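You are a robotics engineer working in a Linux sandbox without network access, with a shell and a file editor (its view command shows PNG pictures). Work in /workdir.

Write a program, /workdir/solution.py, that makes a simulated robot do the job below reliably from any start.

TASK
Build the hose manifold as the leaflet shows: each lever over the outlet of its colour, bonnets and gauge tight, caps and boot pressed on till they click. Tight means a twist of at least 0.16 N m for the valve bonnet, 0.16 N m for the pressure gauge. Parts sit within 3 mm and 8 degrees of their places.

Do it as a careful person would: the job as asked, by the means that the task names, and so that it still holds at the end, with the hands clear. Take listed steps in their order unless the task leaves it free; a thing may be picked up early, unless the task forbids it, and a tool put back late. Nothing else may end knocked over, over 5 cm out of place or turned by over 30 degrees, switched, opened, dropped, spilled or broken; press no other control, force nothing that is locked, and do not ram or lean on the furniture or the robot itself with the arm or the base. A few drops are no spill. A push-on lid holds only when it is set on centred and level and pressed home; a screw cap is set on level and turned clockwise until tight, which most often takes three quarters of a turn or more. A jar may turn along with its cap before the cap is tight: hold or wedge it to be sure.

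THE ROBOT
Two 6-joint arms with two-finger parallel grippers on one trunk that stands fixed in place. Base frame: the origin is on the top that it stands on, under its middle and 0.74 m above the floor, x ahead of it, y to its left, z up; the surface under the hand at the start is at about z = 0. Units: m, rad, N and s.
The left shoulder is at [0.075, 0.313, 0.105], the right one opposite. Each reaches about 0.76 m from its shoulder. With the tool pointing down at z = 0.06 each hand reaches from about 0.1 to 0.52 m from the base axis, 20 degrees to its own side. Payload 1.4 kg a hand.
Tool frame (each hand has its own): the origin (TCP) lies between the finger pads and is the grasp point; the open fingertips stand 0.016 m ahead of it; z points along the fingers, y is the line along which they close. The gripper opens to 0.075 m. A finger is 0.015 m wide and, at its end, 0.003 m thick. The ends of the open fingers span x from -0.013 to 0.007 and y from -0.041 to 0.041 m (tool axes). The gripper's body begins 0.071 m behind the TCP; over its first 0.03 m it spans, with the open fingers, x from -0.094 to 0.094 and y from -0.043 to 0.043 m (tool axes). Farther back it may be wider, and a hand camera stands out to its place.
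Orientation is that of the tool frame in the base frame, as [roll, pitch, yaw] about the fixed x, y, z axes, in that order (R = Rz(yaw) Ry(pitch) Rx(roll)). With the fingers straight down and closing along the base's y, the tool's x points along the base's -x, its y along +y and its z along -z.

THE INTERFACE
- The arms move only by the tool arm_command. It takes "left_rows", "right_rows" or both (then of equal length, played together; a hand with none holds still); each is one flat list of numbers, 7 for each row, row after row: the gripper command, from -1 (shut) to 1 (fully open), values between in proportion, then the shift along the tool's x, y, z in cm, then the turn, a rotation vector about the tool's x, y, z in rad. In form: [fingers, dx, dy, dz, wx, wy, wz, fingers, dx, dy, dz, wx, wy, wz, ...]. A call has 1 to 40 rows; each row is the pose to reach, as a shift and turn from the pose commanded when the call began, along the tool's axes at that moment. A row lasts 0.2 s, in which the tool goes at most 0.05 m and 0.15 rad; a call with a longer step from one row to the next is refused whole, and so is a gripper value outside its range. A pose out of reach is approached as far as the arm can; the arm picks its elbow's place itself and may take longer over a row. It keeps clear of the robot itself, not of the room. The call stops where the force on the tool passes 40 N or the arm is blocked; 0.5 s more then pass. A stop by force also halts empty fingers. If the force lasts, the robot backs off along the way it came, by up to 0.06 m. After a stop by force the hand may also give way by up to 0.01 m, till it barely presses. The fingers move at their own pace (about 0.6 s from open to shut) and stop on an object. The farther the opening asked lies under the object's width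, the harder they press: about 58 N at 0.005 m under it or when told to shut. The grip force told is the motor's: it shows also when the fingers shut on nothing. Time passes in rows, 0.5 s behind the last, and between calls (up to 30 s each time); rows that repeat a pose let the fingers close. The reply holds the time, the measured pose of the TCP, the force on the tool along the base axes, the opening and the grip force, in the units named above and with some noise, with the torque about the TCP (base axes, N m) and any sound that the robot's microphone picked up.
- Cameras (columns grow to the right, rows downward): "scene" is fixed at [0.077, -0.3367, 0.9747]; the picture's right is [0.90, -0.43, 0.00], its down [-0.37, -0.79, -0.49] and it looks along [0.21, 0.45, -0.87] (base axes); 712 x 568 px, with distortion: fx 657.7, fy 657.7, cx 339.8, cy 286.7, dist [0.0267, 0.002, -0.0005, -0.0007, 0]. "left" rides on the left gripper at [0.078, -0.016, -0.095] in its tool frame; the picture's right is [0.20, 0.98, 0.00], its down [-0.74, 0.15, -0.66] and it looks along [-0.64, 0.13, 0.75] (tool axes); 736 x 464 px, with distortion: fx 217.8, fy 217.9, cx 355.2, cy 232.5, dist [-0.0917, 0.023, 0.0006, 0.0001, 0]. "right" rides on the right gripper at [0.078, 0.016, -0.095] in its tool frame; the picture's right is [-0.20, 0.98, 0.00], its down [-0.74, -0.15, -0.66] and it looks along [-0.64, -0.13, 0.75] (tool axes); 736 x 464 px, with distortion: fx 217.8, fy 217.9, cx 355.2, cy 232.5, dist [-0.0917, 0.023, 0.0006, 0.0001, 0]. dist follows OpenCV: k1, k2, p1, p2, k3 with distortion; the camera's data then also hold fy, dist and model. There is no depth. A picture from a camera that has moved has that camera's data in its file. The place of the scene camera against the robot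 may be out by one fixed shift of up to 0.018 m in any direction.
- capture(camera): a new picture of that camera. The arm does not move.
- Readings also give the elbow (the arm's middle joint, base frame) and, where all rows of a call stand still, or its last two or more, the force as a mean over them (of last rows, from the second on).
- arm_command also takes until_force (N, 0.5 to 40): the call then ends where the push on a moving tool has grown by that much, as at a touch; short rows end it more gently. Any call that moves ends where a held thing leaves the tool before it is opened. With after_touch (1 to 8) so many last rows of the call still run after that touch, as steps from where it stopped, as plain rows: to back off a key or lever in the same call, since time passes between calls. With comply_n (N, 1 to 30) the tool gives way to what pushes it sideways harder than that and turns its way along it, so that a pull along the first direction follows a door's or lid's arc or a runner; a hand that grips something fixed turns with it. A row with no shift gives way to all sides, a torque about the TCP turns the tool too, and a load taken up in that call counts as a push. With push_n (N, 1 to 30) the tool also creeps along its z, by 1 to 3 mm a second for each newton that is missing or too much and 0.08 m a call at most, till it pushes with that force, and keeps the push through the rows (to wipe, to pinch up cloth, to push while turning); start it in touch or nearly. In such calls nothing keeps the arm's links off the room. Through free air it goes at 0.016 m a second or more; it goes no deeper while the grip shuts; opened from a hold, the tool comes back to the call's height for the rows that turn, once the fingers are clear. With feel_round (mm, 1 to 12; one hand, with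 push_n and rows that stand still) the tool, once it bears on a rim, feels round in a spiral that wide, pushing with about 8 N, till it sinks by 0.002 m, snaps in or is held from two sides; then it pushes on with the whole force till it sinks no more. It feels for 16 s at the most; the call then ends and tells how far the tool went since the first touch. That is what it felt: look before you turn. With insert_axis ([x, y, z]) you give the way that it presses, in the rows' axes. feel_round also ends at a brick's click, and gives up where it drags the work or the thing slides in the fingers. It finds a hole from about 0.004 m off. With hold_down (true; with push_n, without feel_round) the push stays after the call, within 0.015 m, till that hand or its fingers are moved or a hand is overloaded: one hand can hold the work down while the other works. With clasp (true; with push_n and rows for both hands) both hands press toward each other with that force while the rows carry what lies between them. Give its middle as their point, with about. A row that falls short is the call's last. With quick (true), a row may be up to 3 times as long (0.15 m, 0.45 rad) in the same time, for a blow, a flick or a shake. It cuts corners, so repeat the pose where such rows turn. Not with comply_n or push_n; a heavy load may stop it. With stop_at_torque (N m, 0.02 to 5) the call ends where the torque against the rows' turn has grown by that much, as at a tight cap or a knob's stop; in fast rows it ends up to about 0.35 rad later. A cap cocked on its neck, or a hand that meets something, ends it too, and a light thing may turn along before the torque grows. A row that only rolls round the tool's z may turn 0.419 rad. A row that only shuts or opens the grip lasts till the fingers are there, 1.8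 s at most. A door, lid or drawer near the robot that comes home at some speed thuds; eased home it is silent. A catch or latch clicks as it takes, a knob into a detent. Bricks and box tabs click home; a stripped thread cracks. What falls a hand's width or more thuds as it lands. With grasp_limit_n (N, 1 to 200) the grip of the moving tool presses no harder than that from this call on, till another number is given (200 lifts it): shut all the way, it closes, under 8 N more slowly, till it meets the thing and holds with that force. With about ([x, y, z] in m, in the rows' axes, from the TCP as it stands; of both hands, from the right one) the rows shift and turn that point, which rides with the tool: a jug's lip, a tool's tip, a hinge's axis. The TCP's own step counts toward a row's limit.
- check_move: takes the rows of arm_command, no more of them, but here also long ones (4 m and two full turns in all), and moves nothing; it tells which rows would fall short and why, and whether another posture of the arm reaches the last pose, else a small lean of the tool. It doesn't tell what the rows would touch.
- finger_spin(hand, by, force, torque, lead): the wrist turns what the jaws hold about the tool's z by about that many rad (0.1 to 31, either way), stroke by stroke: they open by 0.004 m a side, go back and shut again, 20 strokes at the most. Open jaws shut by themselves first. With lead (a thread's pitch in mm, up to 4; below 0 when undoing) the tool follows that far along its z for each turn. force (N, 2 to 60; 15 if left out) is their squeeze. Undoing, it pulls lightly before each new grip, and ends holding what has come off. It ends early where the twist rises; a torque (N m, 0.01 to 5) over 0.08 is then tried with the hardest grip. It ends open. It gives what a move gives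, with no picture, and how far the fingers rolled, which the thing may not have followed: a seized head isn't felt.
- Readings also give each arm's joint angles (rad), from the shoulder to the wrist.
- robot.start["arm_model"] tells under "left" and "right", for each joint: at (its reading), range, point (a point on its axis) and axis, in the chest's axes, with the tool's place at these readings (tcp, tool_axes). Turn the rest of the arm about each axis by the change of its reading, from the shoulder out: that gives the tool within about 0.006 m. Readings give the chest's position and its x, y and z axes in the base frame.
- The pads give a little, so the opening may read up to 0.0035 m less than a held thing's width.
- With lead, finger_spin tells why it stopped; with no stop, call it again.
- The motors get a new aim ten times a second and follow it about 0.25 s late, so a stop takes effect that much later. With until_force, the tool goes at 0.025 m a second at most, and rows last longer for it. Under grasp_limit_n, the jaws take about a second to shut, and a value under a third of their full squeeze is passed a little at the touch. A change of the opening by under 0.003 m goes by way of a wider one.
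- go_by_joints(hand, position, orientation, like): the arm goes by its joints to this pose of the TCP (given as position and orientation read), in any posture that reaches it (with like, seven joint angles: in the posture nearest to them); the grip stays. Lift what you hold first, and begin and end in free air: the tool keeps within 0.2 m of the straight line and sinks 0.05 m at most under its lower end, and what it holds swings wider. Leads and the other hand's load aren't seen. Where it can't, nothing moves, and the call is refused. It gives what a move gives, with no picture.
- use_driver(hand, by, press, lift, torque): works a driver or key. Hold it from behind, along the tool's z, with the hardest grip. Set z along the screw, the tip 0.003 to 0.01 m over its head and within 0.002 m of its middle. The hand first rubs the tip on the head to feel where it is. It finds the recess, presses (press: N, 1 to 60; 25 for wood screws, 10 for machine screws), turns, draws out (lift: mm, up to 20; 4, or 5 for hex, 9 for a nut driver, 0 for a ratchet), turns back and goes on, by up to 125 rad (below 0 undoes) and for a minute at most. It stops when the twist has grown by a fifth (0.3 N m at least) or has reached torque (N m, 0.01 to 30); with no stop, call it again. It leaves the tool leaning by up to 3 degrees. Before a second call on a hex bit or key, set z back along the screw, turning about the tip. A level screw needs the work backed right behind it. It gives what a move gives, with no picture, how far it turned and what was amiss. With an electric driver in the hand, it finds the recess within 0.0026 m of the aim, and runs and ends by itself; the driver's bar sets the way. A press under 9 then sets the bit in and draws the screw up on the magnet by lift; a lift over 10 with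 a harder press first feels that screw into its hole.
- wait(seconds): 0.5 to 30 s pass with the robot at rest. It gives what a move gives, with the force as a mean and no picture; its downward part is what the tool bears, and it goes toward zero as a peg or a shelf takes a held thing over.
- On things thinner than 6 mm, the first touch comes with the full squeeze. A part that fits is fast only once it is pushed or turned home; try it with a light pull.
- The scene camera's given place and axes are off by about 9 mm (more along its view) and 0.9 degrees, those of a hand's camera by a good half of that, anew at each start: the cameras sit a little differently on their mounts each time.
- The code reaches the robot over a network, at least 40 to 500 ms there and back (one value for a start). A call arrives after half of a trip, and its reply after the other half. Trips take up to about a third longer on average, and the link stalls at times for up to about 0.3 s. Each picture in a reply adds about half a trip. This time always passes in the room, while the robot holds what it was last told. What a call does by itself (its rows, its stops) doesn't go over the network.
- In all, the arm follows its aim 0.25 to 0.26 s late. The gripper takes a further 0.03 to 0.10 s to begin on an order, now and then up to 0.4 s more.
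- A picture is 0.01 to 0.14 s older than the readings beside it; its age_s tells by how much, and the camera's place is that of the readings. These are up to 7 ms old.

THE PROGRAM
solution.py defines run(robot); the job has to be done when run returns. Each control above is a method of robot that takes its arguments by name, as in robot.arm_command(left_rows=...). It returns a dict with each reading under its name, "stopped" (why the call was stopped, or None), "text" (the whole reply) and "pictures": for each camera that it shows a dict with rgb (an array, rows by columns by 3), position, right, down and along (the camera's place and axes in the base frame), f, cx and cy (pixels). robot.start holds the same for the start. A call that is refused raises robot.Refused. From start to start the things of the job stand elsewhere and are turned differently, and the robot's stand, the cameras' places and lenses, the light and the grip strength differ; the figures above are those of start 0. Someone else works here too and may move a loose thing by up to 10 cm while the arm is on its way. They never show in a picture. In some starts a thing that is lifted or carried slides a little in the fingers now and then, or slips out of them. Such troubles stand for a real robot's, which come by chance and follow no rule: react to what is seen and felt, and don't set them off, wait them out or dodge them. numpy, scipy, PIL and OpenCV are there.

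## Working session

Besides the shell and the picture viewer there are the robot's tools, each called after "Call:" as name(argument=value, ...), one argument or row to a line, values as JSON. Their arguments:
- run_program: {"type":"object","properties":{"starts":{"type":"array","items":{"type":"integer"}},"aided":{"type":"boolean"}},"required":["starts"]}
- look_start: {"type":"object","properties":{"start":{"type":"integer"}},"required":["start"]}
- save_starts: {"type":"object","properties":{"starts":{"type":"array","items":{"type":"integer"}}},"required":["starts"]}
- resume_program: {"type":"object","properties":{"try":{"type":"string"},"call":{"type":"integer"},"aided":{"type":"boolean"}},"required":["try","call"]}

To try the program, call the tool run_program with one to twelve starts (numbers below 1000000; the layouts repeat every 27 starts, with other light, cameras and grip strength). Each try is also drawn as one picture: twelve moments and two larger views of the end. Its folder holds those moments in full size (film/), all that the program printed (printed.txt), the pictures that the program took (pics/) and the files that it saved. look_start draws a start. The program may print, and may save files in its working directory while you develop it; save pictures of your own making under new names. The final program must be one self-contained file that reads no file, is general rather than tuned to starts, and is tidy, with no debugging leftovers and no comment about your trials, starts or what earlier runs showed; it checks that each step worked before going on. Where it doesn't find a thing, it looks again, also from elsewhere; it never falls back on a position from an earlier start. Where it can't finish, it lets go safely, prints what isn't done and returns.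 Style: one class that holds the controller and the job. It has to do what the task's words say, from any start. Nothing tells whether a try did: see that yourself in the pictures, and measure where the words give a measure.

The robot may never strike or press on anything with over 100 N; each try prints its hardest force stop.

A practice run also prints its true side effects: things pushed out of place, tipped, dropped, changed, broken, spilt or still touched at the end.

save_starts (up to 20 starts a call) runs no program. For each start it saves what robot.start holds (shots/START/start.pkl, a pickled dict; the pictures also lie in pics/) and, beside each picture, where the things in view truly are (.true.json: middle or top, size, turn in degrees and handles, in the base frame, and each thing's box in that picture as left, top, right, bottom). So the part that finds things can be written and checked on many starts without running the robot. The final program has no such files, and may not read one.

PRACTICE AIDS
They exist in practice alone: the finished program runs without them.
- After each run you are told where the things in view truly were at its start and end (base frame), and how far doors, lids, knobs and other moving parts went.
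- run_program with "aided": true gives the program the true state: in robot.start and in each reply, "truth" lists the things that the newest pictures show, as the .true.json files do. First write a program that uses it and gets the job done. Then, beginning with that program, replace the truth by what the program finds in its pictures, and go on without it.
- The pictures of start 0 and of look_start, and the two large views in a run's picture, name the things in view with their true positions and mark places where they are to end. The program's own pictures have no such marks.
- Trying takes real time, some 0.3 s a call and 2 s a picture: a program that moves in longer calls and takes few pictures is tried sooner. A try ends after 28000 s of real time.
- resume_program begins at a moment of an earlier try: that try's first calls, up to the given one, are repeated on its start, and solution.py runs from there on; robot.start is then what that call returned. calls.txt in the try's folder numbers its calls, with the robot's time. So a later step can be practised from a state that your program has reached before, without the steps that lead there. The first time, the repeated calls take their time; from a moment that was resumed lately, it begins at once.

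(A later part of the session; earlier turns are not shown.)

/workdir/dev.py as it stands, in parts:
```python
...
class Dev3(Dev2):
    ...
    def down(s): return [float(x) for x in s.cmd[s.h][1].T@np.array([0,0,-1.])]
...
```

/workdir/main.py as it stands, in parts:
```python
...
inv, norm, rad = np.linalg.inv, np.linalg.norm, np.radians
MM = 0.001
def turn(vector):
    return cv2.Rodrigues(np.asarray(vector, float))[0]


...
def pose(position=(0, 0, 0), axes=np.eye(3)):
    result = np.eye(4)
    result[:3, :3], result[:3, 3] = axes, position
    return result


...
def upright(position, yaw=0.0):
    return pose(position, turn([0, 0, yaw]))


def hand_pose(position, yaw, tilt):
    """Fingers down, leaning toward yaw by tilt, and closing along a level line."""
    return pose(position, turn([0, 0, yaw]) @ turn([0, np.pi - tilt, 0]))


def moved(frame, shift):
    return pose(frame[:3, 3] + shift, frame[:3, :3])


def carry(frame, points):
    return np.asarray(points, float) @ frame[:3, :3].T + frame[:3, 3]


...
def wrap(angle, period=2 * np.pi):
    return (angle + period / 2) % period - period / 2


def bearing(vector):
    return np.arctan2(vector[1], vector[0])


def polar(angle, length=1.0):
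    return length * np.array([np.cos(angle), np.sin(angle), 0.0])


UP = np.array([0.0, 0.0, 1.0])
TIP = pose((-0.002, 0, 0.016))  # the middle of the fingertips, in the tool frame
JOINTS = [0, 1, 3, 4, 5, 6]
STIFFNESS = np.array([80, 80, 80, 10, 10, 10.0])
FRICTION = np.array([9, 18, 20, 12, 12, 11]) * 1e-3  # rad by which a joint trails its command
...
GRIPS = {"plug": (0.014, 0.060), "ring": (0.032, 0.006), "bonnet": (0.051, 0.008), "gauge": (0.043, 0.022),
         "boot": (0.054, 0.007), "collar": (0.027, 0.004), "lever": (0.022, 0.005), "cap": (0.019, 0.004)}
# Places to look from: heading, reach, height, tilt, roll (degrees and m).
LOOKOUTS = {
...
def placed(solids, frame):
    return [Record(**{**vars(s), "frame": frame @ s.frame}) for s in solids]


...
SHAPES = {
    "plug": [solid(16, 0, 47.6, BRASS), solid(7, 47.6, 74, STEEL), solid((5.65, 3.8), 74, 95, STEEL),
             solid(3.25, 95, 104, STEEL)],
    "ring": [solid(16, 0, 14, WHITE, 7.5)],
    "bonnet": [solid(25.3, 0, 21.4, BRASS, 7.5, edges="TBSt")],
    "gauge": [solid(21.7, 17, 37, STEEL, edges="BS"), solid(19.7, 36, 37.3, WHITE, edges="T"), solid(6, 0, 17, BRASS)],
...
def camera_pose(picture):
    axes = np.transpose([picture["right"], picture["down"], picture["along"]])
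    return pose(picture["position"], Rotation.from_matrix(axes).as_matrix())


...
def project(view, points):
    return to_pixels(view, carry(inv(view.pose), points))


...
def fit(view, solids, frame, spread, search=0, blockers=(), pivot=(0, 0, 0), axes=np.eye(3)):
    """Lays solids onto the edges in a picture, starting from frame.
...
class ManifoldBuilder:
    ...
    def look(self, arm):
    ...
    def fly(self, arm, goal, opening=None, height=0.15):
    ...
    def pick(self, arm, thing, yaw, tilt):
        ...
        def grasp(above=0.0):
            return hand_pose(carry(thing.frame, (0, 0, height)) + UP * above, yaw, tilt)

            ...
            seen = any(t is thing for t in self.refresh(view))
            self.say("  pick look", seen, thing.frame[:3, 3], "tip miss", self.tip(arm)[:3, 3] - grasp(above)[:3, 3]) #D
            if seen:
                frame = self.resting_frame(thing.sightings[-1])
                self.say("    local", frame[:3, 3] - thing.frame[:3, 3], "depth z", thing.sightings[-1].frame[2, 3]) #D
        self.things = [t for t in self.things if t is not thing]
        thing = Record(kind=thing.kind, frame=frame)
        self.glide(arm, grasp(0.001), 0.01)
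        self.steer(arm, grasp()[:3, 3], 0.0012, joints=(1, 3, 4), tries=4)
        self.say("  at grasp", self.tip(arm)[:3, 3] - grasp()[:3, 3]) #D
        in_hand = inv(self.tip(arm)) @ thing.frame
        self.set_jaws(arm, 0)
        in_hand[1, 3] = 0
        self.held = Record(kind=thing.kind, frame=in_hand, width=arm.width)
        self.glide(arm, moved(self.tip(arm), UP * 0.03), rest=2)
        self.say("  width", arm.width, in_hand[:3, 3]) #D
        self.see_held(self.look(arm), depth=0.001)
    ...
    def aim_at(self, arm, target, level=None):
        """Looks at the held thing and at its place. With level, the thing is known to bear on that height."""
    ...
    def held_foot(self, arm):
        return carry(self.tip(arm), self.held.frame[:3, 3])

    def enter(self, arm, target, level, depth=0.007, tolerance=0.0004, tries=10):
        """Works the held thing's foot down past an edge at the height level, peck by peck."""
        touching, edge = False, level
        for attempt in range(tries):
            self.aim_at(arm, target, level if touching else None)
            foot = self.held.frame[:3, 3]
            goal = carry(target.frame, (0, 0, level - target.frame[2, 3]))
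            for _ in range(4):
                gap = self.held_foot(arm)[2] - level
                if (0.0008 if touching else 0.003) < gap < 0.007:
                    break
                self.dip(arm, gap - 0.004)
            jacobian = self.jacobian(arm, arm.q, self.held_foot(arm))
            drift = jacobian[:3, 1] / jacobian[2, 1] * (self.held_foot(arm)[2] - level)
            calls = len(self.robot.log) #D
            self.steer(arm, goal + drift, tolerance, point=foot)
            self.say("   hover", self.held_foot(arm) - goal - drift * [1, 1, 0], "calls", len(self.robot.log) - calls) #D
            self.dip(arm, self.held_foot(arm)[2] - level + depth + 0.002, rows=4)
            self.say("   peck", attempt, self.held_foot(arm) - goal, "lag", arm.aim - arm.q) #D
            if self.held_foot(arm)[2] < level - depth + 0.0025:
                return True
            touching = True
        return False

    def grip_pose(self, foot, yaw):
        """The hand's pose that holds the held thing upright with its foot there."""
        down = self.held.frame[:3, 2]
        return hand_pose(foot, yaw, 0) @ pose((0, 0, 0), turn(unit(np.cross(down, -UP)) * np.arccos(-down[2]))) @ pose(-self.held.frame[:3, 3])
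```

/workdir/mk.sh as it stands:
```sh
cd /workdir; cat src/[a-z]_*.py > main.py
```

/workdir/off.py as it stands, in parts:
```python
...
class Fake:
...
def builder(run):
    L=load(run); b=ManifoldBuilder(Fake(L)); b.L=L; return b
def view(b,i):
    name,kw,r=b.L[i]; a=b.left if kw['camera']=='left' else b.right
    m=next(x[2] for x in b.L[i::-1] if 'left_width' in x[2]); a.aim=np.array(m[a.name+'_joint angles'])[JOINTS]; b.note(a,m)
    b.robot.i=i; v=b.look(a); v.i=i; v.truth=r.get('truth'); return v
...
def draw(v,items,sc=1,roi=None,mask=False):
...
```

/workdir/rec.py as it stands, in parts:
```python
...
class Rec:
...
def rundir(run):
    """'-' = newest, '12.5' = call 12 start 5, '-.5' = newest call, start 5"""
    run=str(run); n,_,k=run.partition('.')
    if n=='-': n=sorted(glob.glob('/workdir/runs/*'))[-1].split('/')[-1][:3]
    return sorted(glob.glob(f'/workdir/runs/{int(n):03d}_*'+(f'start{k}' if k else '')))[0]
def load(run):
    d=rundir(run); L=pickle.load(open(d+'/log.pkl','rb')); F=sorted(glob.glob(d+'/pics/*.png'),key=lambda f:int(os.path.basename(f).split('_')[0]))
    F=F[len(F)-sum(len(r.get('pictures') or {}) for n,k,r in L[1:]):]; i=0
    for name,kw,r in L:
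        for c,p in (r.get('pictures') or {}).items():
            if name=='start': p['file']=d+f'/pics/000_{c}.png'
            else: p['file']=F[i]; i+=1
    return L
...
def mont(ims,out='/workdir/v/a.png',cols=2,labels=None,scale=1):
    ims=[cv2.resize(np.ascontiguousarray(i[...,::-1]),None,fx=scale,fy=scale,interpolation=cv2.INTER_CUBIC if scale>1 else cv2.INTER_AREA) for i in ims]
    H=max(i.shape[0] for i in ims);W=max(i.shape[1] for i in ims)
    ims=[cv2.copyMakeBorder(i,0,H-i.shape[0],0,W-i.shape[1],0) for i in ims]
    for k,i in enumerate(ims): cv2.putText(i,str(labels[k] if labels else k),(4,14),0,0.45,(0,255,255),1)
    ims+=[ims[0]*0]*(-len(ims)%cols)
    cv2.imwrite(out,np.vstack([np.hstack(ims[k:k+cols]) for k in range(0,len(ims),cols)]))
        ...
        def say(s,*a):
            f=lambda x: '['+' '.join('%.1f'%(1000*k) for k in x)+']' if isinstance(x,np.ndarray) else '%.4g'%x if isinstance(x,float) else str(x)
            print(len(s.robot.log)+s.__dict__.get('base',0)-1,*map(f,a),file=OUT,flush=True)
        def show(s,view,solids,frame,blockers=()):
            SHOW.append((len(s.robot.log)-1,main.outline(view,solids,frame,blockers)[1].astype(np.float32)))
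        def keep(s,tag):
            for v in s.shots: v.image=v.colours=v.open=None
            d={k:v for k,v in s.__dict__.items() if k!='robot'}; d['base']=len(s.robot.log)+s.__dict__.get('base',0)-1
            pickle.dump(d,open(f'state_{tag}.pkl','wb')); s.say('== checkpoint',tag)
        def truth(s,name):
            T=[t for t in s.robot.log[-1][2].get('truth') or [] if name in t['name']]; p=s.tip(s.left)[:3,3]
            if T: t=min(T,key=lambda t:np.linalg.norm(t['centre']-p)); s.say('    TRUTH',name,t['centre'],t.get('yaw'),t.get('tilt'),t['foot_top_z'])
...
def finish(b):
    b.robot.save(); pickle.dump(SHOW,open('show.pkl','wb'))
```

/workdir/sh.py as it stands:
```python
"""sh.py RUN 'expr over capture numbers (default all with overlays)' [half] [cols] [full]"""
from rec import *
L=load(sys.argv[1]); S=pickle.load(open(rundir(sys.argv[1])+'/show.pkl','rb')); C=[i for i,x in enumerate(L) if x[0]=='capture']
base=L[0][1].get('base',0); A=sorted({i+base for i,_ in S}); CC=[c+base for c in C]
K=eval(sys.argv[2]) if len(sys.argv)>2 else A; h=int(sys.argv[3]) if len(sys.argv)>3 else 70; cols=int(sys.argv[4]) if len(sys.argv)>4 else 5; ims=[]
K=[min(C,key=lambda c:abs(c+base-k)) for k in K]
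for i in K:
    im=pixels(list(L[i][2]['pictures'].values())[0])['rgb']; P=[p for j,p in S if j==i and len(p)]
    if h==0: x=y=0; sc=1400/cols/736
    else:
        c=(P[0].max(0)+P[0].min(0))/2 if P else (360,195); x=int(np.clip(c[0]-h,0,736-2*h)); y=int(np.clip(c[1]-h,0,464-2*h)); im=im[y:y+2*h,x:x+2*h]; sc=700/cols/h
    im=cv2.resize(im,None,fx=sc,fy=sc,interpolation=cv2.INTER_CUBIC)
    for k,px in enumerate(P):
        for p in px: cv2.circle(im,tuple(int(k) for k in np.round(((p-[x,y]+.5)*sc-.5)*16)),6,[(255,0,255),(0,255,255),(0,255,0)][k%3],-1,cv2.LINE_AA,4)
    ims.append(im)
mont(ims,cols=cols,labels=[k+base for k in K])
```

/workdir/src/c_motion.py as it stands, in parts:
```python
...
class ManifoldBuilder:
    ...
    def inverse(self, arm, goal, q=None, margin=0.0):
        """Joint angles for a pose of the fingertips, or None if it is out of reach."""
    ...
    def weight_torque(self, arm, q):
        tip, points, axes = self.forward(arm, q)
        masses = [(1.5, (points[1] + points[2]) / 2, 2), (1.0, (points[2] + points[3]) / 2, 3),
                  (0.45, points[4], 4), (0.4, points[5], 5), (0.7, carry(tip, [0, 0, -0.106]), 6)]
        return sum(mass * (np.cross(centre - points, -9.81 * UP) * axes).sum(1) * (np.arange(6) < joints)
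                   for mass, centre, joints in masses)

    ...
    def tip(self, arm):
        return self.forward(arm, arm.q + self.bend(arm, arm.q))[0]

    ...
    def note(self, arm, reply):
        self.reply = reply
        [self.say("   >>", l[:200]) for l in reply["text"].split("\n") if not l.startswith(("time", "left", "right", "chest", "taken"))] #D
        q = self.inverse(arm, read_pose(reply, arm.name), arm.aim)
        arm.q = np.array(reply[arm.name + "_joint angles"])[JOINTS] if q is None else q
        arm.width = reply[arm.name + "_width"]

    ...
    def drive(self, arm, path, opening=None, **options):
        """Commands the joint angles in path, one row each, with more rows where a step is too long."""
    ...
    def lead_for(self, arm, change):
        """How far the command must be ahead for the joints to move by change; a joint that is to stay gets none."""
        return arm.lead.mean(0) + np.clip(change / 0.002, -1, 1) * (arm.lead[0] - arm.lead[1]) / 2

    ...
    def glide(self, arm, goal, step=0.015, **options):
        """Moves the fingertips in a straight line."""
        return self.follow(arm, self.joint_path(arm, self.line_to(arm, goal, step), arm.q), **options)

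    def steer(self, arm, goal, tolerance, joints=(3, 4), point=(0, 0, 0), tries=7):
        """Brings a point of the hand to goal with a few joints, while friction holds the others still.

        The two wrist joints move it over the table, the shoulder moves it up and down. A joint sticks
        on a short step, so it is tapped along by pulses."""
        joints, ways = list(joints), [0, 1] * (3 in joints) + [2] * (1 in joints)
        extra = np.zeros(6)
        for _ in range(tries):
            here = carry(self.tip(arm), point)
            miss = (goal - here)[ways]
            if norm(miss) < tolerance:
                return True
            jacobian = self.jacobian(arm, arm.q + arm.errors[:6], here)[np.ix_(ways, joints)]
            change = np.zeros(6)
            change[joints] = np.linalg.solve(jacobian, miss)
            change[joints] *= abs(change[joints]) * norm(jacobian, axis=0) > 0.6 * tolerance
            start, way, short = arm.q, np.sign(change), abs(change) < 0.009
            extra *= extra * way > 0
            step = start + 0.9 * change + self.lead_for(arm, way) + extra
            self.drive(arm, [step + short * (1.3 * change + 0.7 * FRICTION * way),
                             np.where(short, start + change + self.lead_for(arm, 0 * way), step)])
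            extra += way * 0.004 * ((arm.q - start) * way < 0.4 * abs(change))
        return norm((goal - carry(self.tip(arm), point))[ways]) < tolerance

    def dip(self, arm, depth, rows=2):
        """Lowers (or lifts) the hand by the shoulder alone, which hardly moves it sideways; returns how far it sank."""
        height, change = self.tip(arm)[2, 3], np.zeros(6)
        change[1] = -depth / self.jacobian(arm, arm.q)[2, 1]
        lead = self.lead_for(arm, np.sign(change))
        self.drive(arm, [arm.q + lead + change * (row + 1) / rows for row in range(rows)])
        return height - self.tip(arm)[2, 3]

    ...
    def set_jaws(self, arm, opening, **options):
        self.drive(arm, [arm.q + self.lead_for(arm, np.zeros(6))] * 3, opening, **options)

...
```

View /workdir/v/a.png

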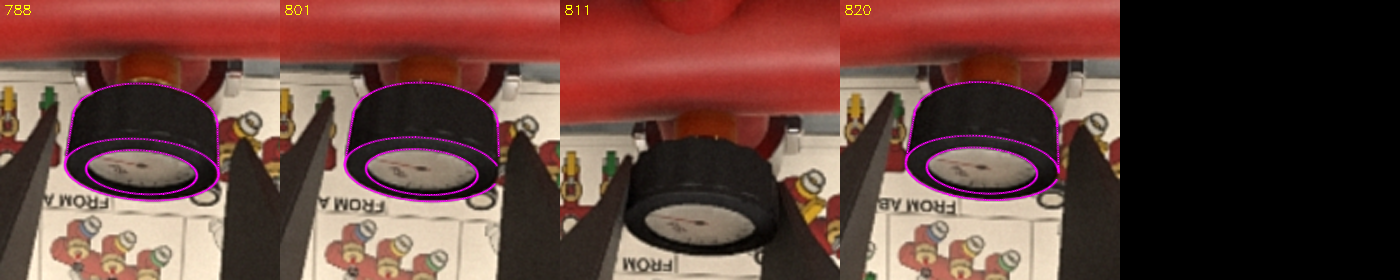

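```bash
cd /workdir; python - <<'E'
s=open('src/c_motion.py').read()
a=s.index("    def steer("); b=s.index("    def dip(")
s=s[:a]+'''    def steer(self, arm, goal, tolerance, point=(0, 0, 0), height_tolerance=0.0015, tries=7):
        """Brings a point of the hand to goal with three joints, while friction holds the others still.

        Two wrist joints move it over the table, the shoulder moves it up and down. A joint sticks
        on a short step, so it is tapped along by pulses."""
        extra = np.zeros(6)
        for attempt in range(tries + 1):
            here = carry(self.tip(arm), point)
            miss = goal - here
            if attempt == tries or (norm(miss[:2]) < tolerance and abs(miss[2]) < height_tolerance):
                return norm(miss[:2]) < tolerance
            jacobian, change = self.jacobian(arm, arm.q + arm.errors[:6], here)[:3], np.zeros(6)
            change[[1, 3, 4]] = np.linalg.solve(jacobian[:, [1, 3, 4]], miss)
            if abs(change[1] * jacobian[2, 1]) < 0.8 * height_tolerance:
                change[[1, 3, 4]] = 0, *np.linalg.solve(jacobian[:2, 3:5], miss[:2])
            change[3:5] *= abs(change[3:5]) * norm(jacobian[:2, 3:5], axis=0) > 0.6 * tolerance
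            start, way, short = arm.q, np.sign(change), (abs(change) < 0.009) & (STIFFNESS < 20)
            extra *= extra * way > 0
            step = start + 0.9 * change + self.lead_for(arm, way) + extra
            self.drive(arm, [step + short * (1.3 * change + 0.7 * FRICTION * way),
                             np.where(short, start + change + self.lead_for(arm, 0 * way), step)])
            extra += way * 0.004 * ((arm.q - start) * way < 0.4 * abs(change))

'''+s[b:]
s=s.replace('''if not l.startswith(("time", "left", "right", "chest", "taken"))] #D''','''if not l.startswith(("time", "left", "right", "chest", "taken", "stops so"))] #D''')
open('src/c_motion.py','w').write(s)
s=open('src/e_job.py').read()
s=s.replace("self.steer(arm, grasp()[:3, 3], 0.0012, joints=(1, 3, 4), tries=4)","self.steer(arm, grasp()[:3, 3], 0.0012, height_tolerance=0.001, tries=4)")
a=s.index("    def enter("); b=s.index("    def grip_pose(")
s=s[:a]+'''    def enter(self, arm, target, level, through=0.003, tolerance=0.0004):
        """Works the held thing's foot down past an edge at the height level, peck by peck."""
        ahead = polar(bearing(-self.tip(arm)[:3, 0]))
        for attempt, (along, across) in enumerate(SEARCH):
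            if attempt in (0, 1, 5):
                self.aim_at(arm, target)
            goal = target.frame[:3, 3] * [1, 1, 0] + UP * level + (along * ahead + across * np.cross(UP, ahead)) * MM
            if self.held_foot(arm)[2] < level + 0.001:
                self.dip(arm, self.held_foot(arm)[2] - level - 0.004)
            jacobian = self.jacobian(arm, arm.q, self.held_foot(arm))
            goal = goal + jacobian[:3, 1] / jacobian[2, 1] * 0.004
            calls = len(self.robot.log) #D
            self.steer(arm, goal, tolerance, self.held.frame[:3, 3])
            self.say("   hover", (along, across), self.held_foot(arm) - goal, "calls", len(self.robot.log) - calls) #D
            self.dip(arm, self.held_foot(arm)[2] - level + through + 0.005, rows=4)
            self.say("   peck", self.held_foot(arm) - target.frame[:3, 3] * [1, 1, 0] - UP * level, "lag", arm.aim - arm.q) #D
            if self.held_foot(arm)[2] < level - through:
                return True
        return False

'''+s[b:]
open('src/e_job.py','w').write(s)
s=open('src/a_head.py').read()
s=s.replace("# Places to look from","SEARCH = [(0, 0), (0, 0), (1, 0), (-1, 0), (2, 0), (-2, 0), (0.5, 0.8), (0.5, -0.8), (-1, 0.8), (-1, -0.8), (3, 0), (-3, 0)]\n# Places to look from")
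s=s.replace('"collar": (0.027, 0.004), "lever": (0.022, 0.005), "cap": (0.019, 0.004)','"collar": (0.027, 0.006), "lever": (0.022, 0.007), "cap": (0.019, 0.006)')
open('src/a_head.py','w').write(s)
E
sh mk.sh; cat > solution.py <<'E'
import sys; sys.path.insert(0,'/workdir')
from main import *
import rec
def run(robot):
    b=rec.start(robot,('24','boot')); a=b.left
    try:
        az=lambda p:bearing(p-a.base); T=rad(24); S=np.array([0.4368,0.2568,0.0])
        b.glide(a,moved(b.tip(a),UP*0.04))
        r=b.right; b.fly(r,hand_pose(r.base+polar(rad(-45),0.25)+UP*0.15,rad(-45),rad(10)))
        b.say([(t.kind,t.frame[:3,3].round(3).tolist(),round(np.degrees(bearing(t.frame[:3,0])))) for t in b.things if 'lever' in t.kind or t.kind in('collar','cap')])
        th=min([t for t in b.things if t.kind=='collar'],key=lambda t:norm(t.middle-a.base))
        b.pick(a,th,az(th.middle),T); b.truth('collar')
        b.fly(a,b.grip_pose(S+UP*0.132,az(S)),height=0.17)
        t=Record(solids=placed(SHAPES['plug'][1:],upright(UP*0.016,rad(-4)))+placed(SHAPES['bonnet'],upright(UP*0.0625)),frame=upright(S),play=(0,0,0),pivot=(0,0,0.08))
        b.aim_at(a,t)
        for lev in (0.111,0.090):
            b.glide(a,b.grip_pose(t.frame[:3,3]+UP*(lev+0.006),az(S)),0.005,free=False)
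            ok=b.enter(a,t,lev); b.say('entered',ok); b.aim_at(a,t); b.truth('collar')
        b.set_jaws(a,0.04); b.glide(a,moved(b.tip(a),UP*0.05)); b.look(a); b.truth('collar'); b.t=t; b.keep('collar')
        th=[t for t in b.things if t.kind=='green lever'][0]
        b.fly(a,hand_pose(th.frame[:3,3]+UP*0.08,az(th.middle),T),0.075,height=0.17); v=b.look(a); b.show(v,SHAPES[th.kind],th.frame); b.truth('lever')
    finally: rec.finish(b)
E
```

```text
(no output)
```

Call:
resume_program(
  try="024_start0",
  call=820,
  aided=true,
)

```text
start 0: the program crashed; ended at 1094 s after 6 calls; force stops 0; side effects: none; picture: runs/025_start0/film.png
truly, at the start (base frame, m): manifold body middle [0.476, 0.174, 0.04], turned -87.0 degrees; valve plug middle [0.176, 0.573, 0.052], turned 69.0 degrees; gland ring middle [0.437, 0.579, 0.007], turned 124.0 degrees; spacer collar middle [0.436, -0.189, 0.005], turned -149.0 degrees; valve lever middle [0.222, -0.122, 0.008], turned -69.0 degrees; valve plug middle [0.251, 0.652, 0.052], turned -1.0 degrees; gland ring middle [0.318, 0.483, 0.007], turned 70.0 degrees; spacer collar middle [0.248, -0.268, 0.005], turned -165.0 degrees; valve lever middle [0.521, -0.196, 0.008], turned 142.0 degrees; valve plug middle [0.598, 0.52, 0.052], turned -126.0 degrees; gland ring middle [0.548, 0.399, 0.007], turned 88.0 degrees; spacer collar middle [0.222, -0.209, 0.005], turned 43.0 degrees; valve lever middle [0.358, -0.106, 0.008], turned 10.0 degrees; valve bonnet middle [0.24, 0.378, 0.011], turned 92.0 degrees; stem cap middle [0.226, 0.185, 0.007], turned -16.0 degrees; valve bonnet middle [0.474, 0.449, 0.011], turned 129.0 degrees
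truly, at the end (base frame, m): manifold body middle [0.476, 0.174, 0.04], turned -87.0 degrees; valve plug middle [0.441, 0.267, 0.068], turned -4.0 degrees; gland ring middle [0.437, 0.579, 0.007], turned 124.0 degrees; spacer collar middle [0.436, -0.189, 0.005], turned -149.0 degrees; valve lever middle [0.222, -0.122, 0.008], turned -69.0 degrees; valve plug middle [0.251, 0.652, 0.052], turned -1.0 degrees; spacer collar middle [0.248, -0.268, 0.005], turned -165.0 degrees; valve lever middle [0.521, -0.196, 0.008], turned 142.0 degrees; valve plug middle [0.598, 0.52, 0.052], turned -126.0 degrees; gland ring middle [0.548, 0.399, 0.007], turned 88.0 degrees; spacer collar middle [0.222, -0.209, 0.005], turned 43.0 degrees; valve lever middle [0.358, -0.106, 0.008], turned 10.0 degrees; valve bonnet middle [0.441, 0.267, 0.073], turned 63.0 degrees; valve bonnet middle [0.474, 0.449, 0.011], turned 129.0 degrees; valve bonnet middle [0.344, 0.61, 0.011], turned 46.0 degrees; stem cap middle [0.373, -0.3, 0.007], turned 26.0 degrees
Traceback (most recent call last):
  File "solution.py", line 12, in run
    b.pick(a,th,az(th.middle),T); b.truth('collar')
    ~~~~~~^^^^^^^^^^^^^^^^^^^^^^
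  File "/workdir/main.py", line 828, in pick
    thing = Record(kind=thing.kind, frame=frame)
                                          ^^^^^
UnboundLocalError: cannot access local variable 'frame' where it is not associated with a value
```

```bash
cd /workdir; cat runs/025*/out.txt; python sh.py - 'A[:7]+A[-3:]' 80 5
```

```text
822 [('collar', [0.424, -0.197, 0.0], 0), ('collar', [0.211, -0.213, 0.0], 0), ('collar', [0.235, -0.273, 0.0], 0), ('green lever', [0.248, -0.115, 0.0], -160), ('yellow lever', [0.484, -0.235, -0.0], 51), ('blue lever', [0.342, -0.076, -0.0], -81), ('cap', [0.221, 0.178, 0.0], 0), ('cap', [0.359, -0.306, 0.0], 0), ('cap', [0.188, 0.026, 0.0], 0)]
824   pick look False [210.7 -213.1 0.0] tip miss [-4.0 2.4 -8.3]
826   pick look False [210.7 -213.1 0.0] tip miss [-6.0 0.5 -12.3]Traceback (most recent call last):
  File "/workdir/sh.py", line 16, in <module>
    mont(ims,cols=cols,labels=[k+base for k in K])
    ~~~~^^^^^^^^^^^^^^^^^^^^^^^^^^^^^^^^^^^^^^^^^^
  File "/workdir/rec.py", line 30, in mont
    H=max(i.shape[0] for i in ims);W=max(i.shape[1] for i in ims)
ValueError: max() iterable argument is empty
```

View /workdir/v/a.png

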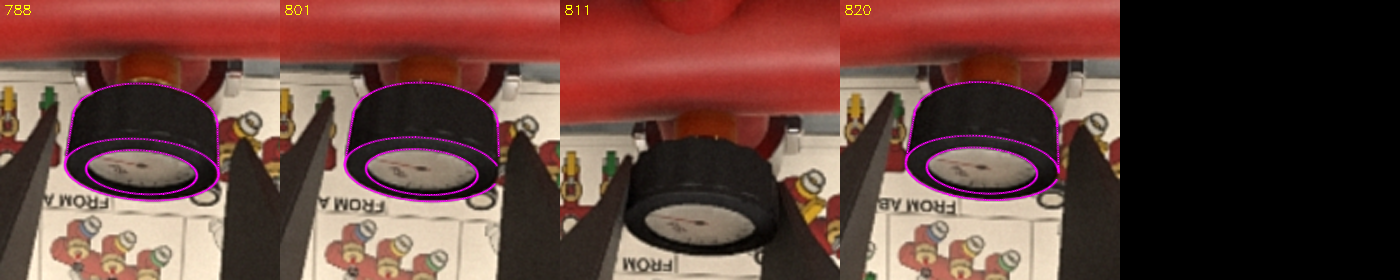

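```bash
cd /workdir; python sh.py - 'CC' 0 2; python - <<'E'
from rec import *
L=load('-')
for t in L[-1][2]['truth']: print(t['name'],t['centre'],t.get('box'))
E
```

```text
manifold body [0.476, 0.174, 0.04] None
valve plug [0.441, 0.267, 0.068] None
spacer collar [0.436, -0.189, 0.005] None
valve lever [0.222, -0.122, 0.008] None
valve plug [0.251, 0.652, 0.052] None
spacer collar [0.248, -0.268, 0.005] None
valve lever [0.521, -0.196, 0.008] None
valve plug [0.598, 0.52, 0.052] None
gland ring [0.548, 0.399, 0.007] None
spacer collar [0.222, -0.209, 0.005] None
valve lever [0.358, -0.106, 0.008] None
valve bonnet [0.441, 0.267, 0.073] None
stem cap [0.226, 0.185, 0.007] None
valve bonnet [0.474, 0.449, 0.011] None
stem cap [0.194, 0.034, 0.007] None
valve bonnet [0.344, 0.61, 0.011] None
```

View /workdir/v/a.png

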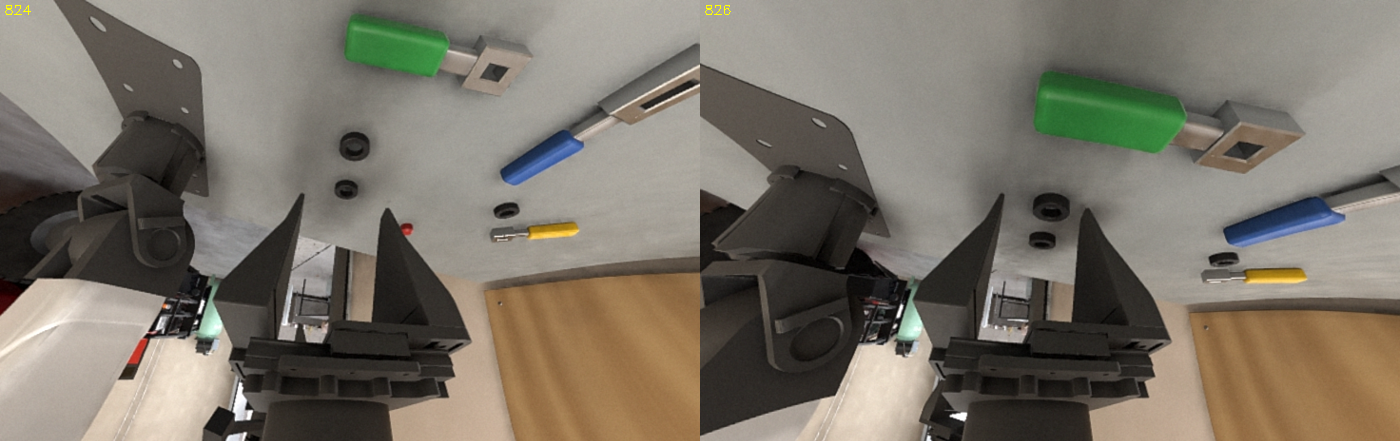

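```bash
cd /workdir; cat > t3.py <<'E'
from off import *
D=[]
for k in (0,1,2,3,4,5,6,7,10,11,15,19):
    b=builder(f'12.{k}'); b.say=lambda *a:0
    for a in b.arms:
        aim=None
        for i,(n,kw,r) in enumerate(b.L):
            if n=='go_by_joints' and kw['hand']==a.name: aim=pose(kw['position'],Rotation.from_euler('xyz',kw['orientation']).as_matrix())
            mv=n=='arm_command' and a.name+'_rows' in kw
            if mv and aim is not None: row=np.array(kw[a.name+'_rows'][-7:]); aim=aim@pose(row[1:4]/100,turn(row[4:]))
            if a.name+'_width' in r and aim is not None:
                q0=a.q; a.aim=np.array(r[a.name+'_joint angles'])[JOINTS]; b.note(a,r); qa=b.inverse(a,aim@TIP,a.q)
                if mv and qa is not None: D.append((k,a.side,a.q-q0,qa-a.q,b.weight_torque(a,a.q),a.q))
K=np.array([d[0]*10+d[1] for d in D]); dq,lag,w,q=(np.array([d[i] for d in D]) for i in (2,3,4,5))
print(len(D))
for j in range(6):
    m=abs(dq[:,j])>0.04; s=np.sign(dq[m,j]); X=np.c_[s,s*abs(w[m,j]),np.ones(m.sum()),w[m,j]]; y=lag[m,j]*1e3
    c=np.linalg.lstsq(X,y,rcond=1e-3)[0]; res=y-X@c
    print('J',j+1,'n',m.sum(),'w range',w[:,j].min().round(2),w[:,j].max().round(2),'coef',c.round(2),'rms',res.std().round(1),'per arm friction',np.array([(res*s)[K[m]==k].mean() for k in np.unique(K)]).std().round(1),'per arm bias',np.array([(res)[K[m]==k].mean() for k in np.unique(K)]).std().round(1))
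E
python t3.py
```

```text
288
J 1 n 223 w range 0.0 0.0 coef [5.56 0.   0.12 0.  ] rms 3.7 per arm friction 1.3 per arm bias 1.4
J 2 n 280 w range 3.77 9.28 coef [ 7.55  1.34  1.33 -0.3 ] rms 5.3 per arm friction 1.4 per arm bias 1.3
J 3 n 288 w range 4.97 5.27 coef [-7.92  4.89 -8.62  1.26] rms 7.9 per arm friction 1.7 per arm bias 2.4
J 4 n 111 w range -0.05 0.44 coef [ 24.59 -45.49 -14.16  45.49] rms 7.8 per arm friction 3.1 per arm bias 2.7
J 5 n 0 w range -0.27 0.27 coef [0. 0. 0. 0.] rms nan per arm friction nan per arm bias nan
J 6 n 201 w range -0.03 0.03 coef [ 16.75 827.69   0.94 730.49] rms 5.2 per arm friction 1.7 per arm bias 2.4
numpy/_core/_methods.py:222: RuntimeWarning: Degrees of freedom <= 0 for slice
  ret = _var(a, axis=axis, dtype=dtype, out=out, ddof=ddof,
numpy/_core/_methods.py:180: RuntimeWarning: invalid value encountered in divide
  arrmean = um.true_divide(arrmean, div, out=arrmean,
numpy/_core/_methods.py:214: RuntimeWarning: invalid value encountered in scalar divide
  ret = ret.dtype.type(ret / rcount)
/workdir/t3.py:19: RuntimeWarning: Mean of empty slice.
  print('J',j+1,'n',m.sum(),'w range',w[:,j].min().round(2),w[:,j].max().round(2),'coef',c.round(2),'rms',res.std().round(1),'per arm friction',np.array([(res*s)[K[m]==k].mean() for k in np.unique(K)]).std().round(1),'per arm bias',np.array([(res)[K[m]==k].mean() for k in np.unique(K)]).std().round(1))
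numpy/_core/_methods.py:144: RuntimeWarning: invalid value encountered in scalar divide
  ret = ret.dtype.type(ret / rcount)
```

```bash
cd /workdir; cat >> off.py <<'E'
def resumed(run,state):
    L=load(run); b=ManifoldBuilder.__new__(ManifoldBuilder); b.__dict__.update(pickle.load(open(rundir(state[0])+f'/state_{state[1]}.pkl','rb')))
    b.robot=Fake(L); b.L=L; b.say=b.show=lambda *a:0; return b
E
sed -i 's/b.L=L; return b$/b.L=L; b.say=b.show=lambda *a:0; return b/' off.py
cat > t3.py <<'E'
from off import *
ims=[]
def yawfit(v,solids,frame,blockers):
    R=[]
    for h in rad(np.arange(0,180,15)):
        f,sc=fit(v,solids,upright(frame[:3,3],h),[0.0005,0.0005,0.0005,0,0,0.12],0,blockers)
        R.append((round(float(sc),2),round(np.degrees(wrap(bearing(f[:3,0]),np.pi))),f))
    return sorted(R,key=lambda r:-r[0])
b=resumed(16,(13,'survey'))
for run,st,idx,P in ((16,(13,'survey'),(2,4),(0.177,0.5673,0)),(16,(16,'plug'),(32,),(0.4368,0.2568,0.016)),(17,(16,'plug'),(5,12,26,59),(0.4368,0.2568,0.016)),(19,(18,'bonnet'),(3,22,45),(0.4368,0.2568,0.016)),(20,(19,'tight'),(151,),(0.4368,0.2568,0.016))):
    b=resumed(run,st)
    for i in idx:
        v=view(b,i); S=SHAPES['plug']; base=[S[0]] if P[2]==0 else placed(SHAPES['seat'],upright((0,0,-0.016)))+(placed(SHAPES['bonnet'],upright((0,0,0.05))) if run>18 else [])
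        f,sc=fit(v,base+[S[1],S[3]],upright(P),[.002,.002,.001,.01,.01,0],4)
        R=yawfit(v,S[1:3],f,placed(base,f)+placed(S[3:],f)); print(run,i,round(sc,2),[r[:2] for r in R[:7]])
        c=project(v,carry(f,(0,0,0.085))); ims.append(draw(v,[],5,(c[0]-20,c[1]-30,40,60)));ims.append(draw(v,[(S[1:],R[0][2],'')],5,(c[0]-20,c[1]-30,40,60)))
mont(ims,cols=8)
E
python t3.py
```

```text
16 2 0.69 [(0.7, -65), (0.68, 31), (0.68, 44), (0.68, -21), (0.68, -11), (0.67, 0), (0.66, -73)]
16 4 0.78 [(0.75, -25), (0.73, 42), (0.72, 46), (0.71, 36), (0.71, -72), (0.69, -76), (0.68, -1)]
16 32 0.69 [(0.58, -89), (0.57, 87), (0.56, -81), (0.56, -26), (0.54, -18), (0.53, 31), (0.5, -77)]
17 5 0.68 [(0.57, -90), (0.54, 86), (0.53, -25), (0.52, -22), (0.5, -81), (0.48, 64), (0.46, 43)]
17 12 0.7 [(0.6, 89), (0.57, 85), (0.55, 65), (0.55, -26), (0.54, -82), (0.52, -44), (0.52, -21)]
17 26 0.69 [(0.64, 88), (0.61, 83), (0.61, -24), (0.58, -29), (0.56, 43), (0.56, -41), (0.55, 32)]
17 59 0.51 [(0.52, 88), (0.51, -82), (0.48, 84), (0.47, -25), (0.46, -28), (0.42, 31), (0.41, 78)]
19 3 0.61 [(0.55, 17), (0.54, 86), (0.54, 88), (0.53, 90), (0.51, 18), (0.51, 20), (0.5, -35)]
19 22 0.61 [(0.61, 78), (0.6, -79), (0.59, 66), (0.59, -89), (0.5, 0), (0.5, 8), (0.49, -5)]
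19 45 0.66 [(0.63, 84), (0.62, 79), (0.59, -79), (0.56, 4), (0.56, 68), (0.55, 12), (0.52, 45)]
20 151 0.58 [(0.66, 86), (0.66, 88), (0.49, 71), (0.49, -13), (0.45, -4), (0.44, -38), (0.44, -29)]
```

View /workdir/v/a.png

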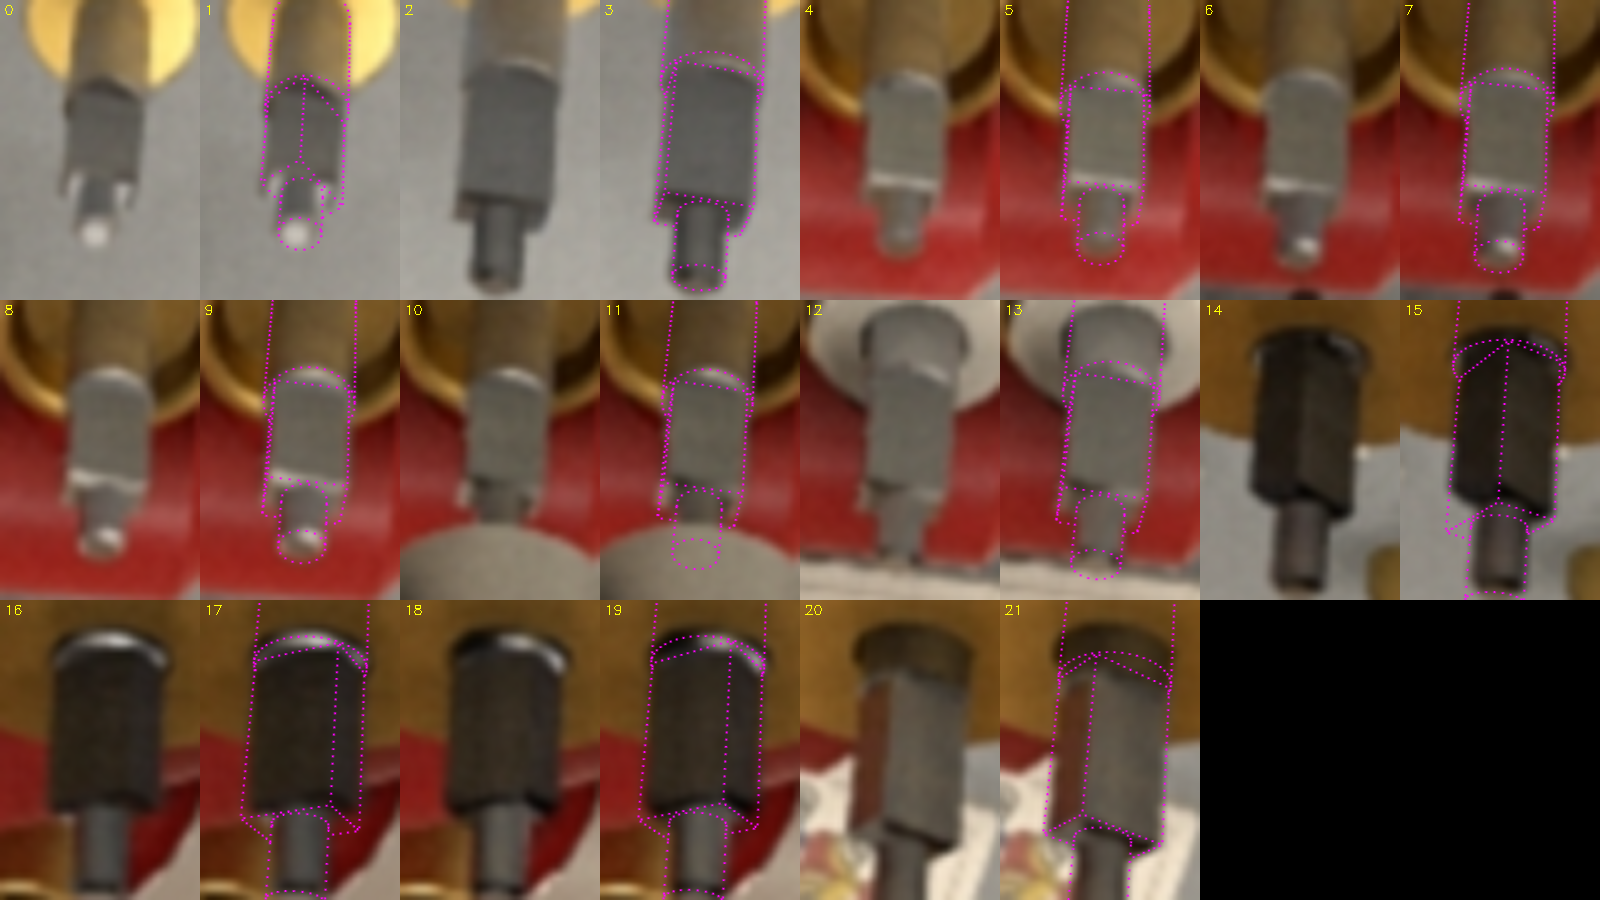

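```bash
cd /workdir; cat > t3.py <<'E'
from off import *
ims=[]
for k in range(27):
    s=pickle.load(open(f'shots/{k}/start.pkl','rb')); p=s['pictures']['scene']
    v=Record(pose=camera_pose(p),focal=np.array([p['f'],p['fy']]),centre=np.array([p['cx'],p['cy']]),distortion=p['dist'])
    X,Y=np.meshgrid(np.arange(0.9,0,-0.0045),np.arange(0.85,-0.45,-0.0045),indexing='ij')
    px=project(v,np.stack([X,Y,0*X],-1)).astype(np.float32)
    im=cv2.remap(cv2.GaussianBlur(np.asarray(p['rgb']),(0,0),0.8),px[...,0],px[...,1],cv2.INTER_LINEAR)
    im[int(0.3/0.0045),::4]=(0,0,255); im[::4,int(0.85/0.0045)]=(0,0,255); im[::4,int(0.45/0.0045)]=(0,0,255)
    ims.append(im)
mont(ims,cols=6)
E
python t3.py
```

```text
(no output)
```

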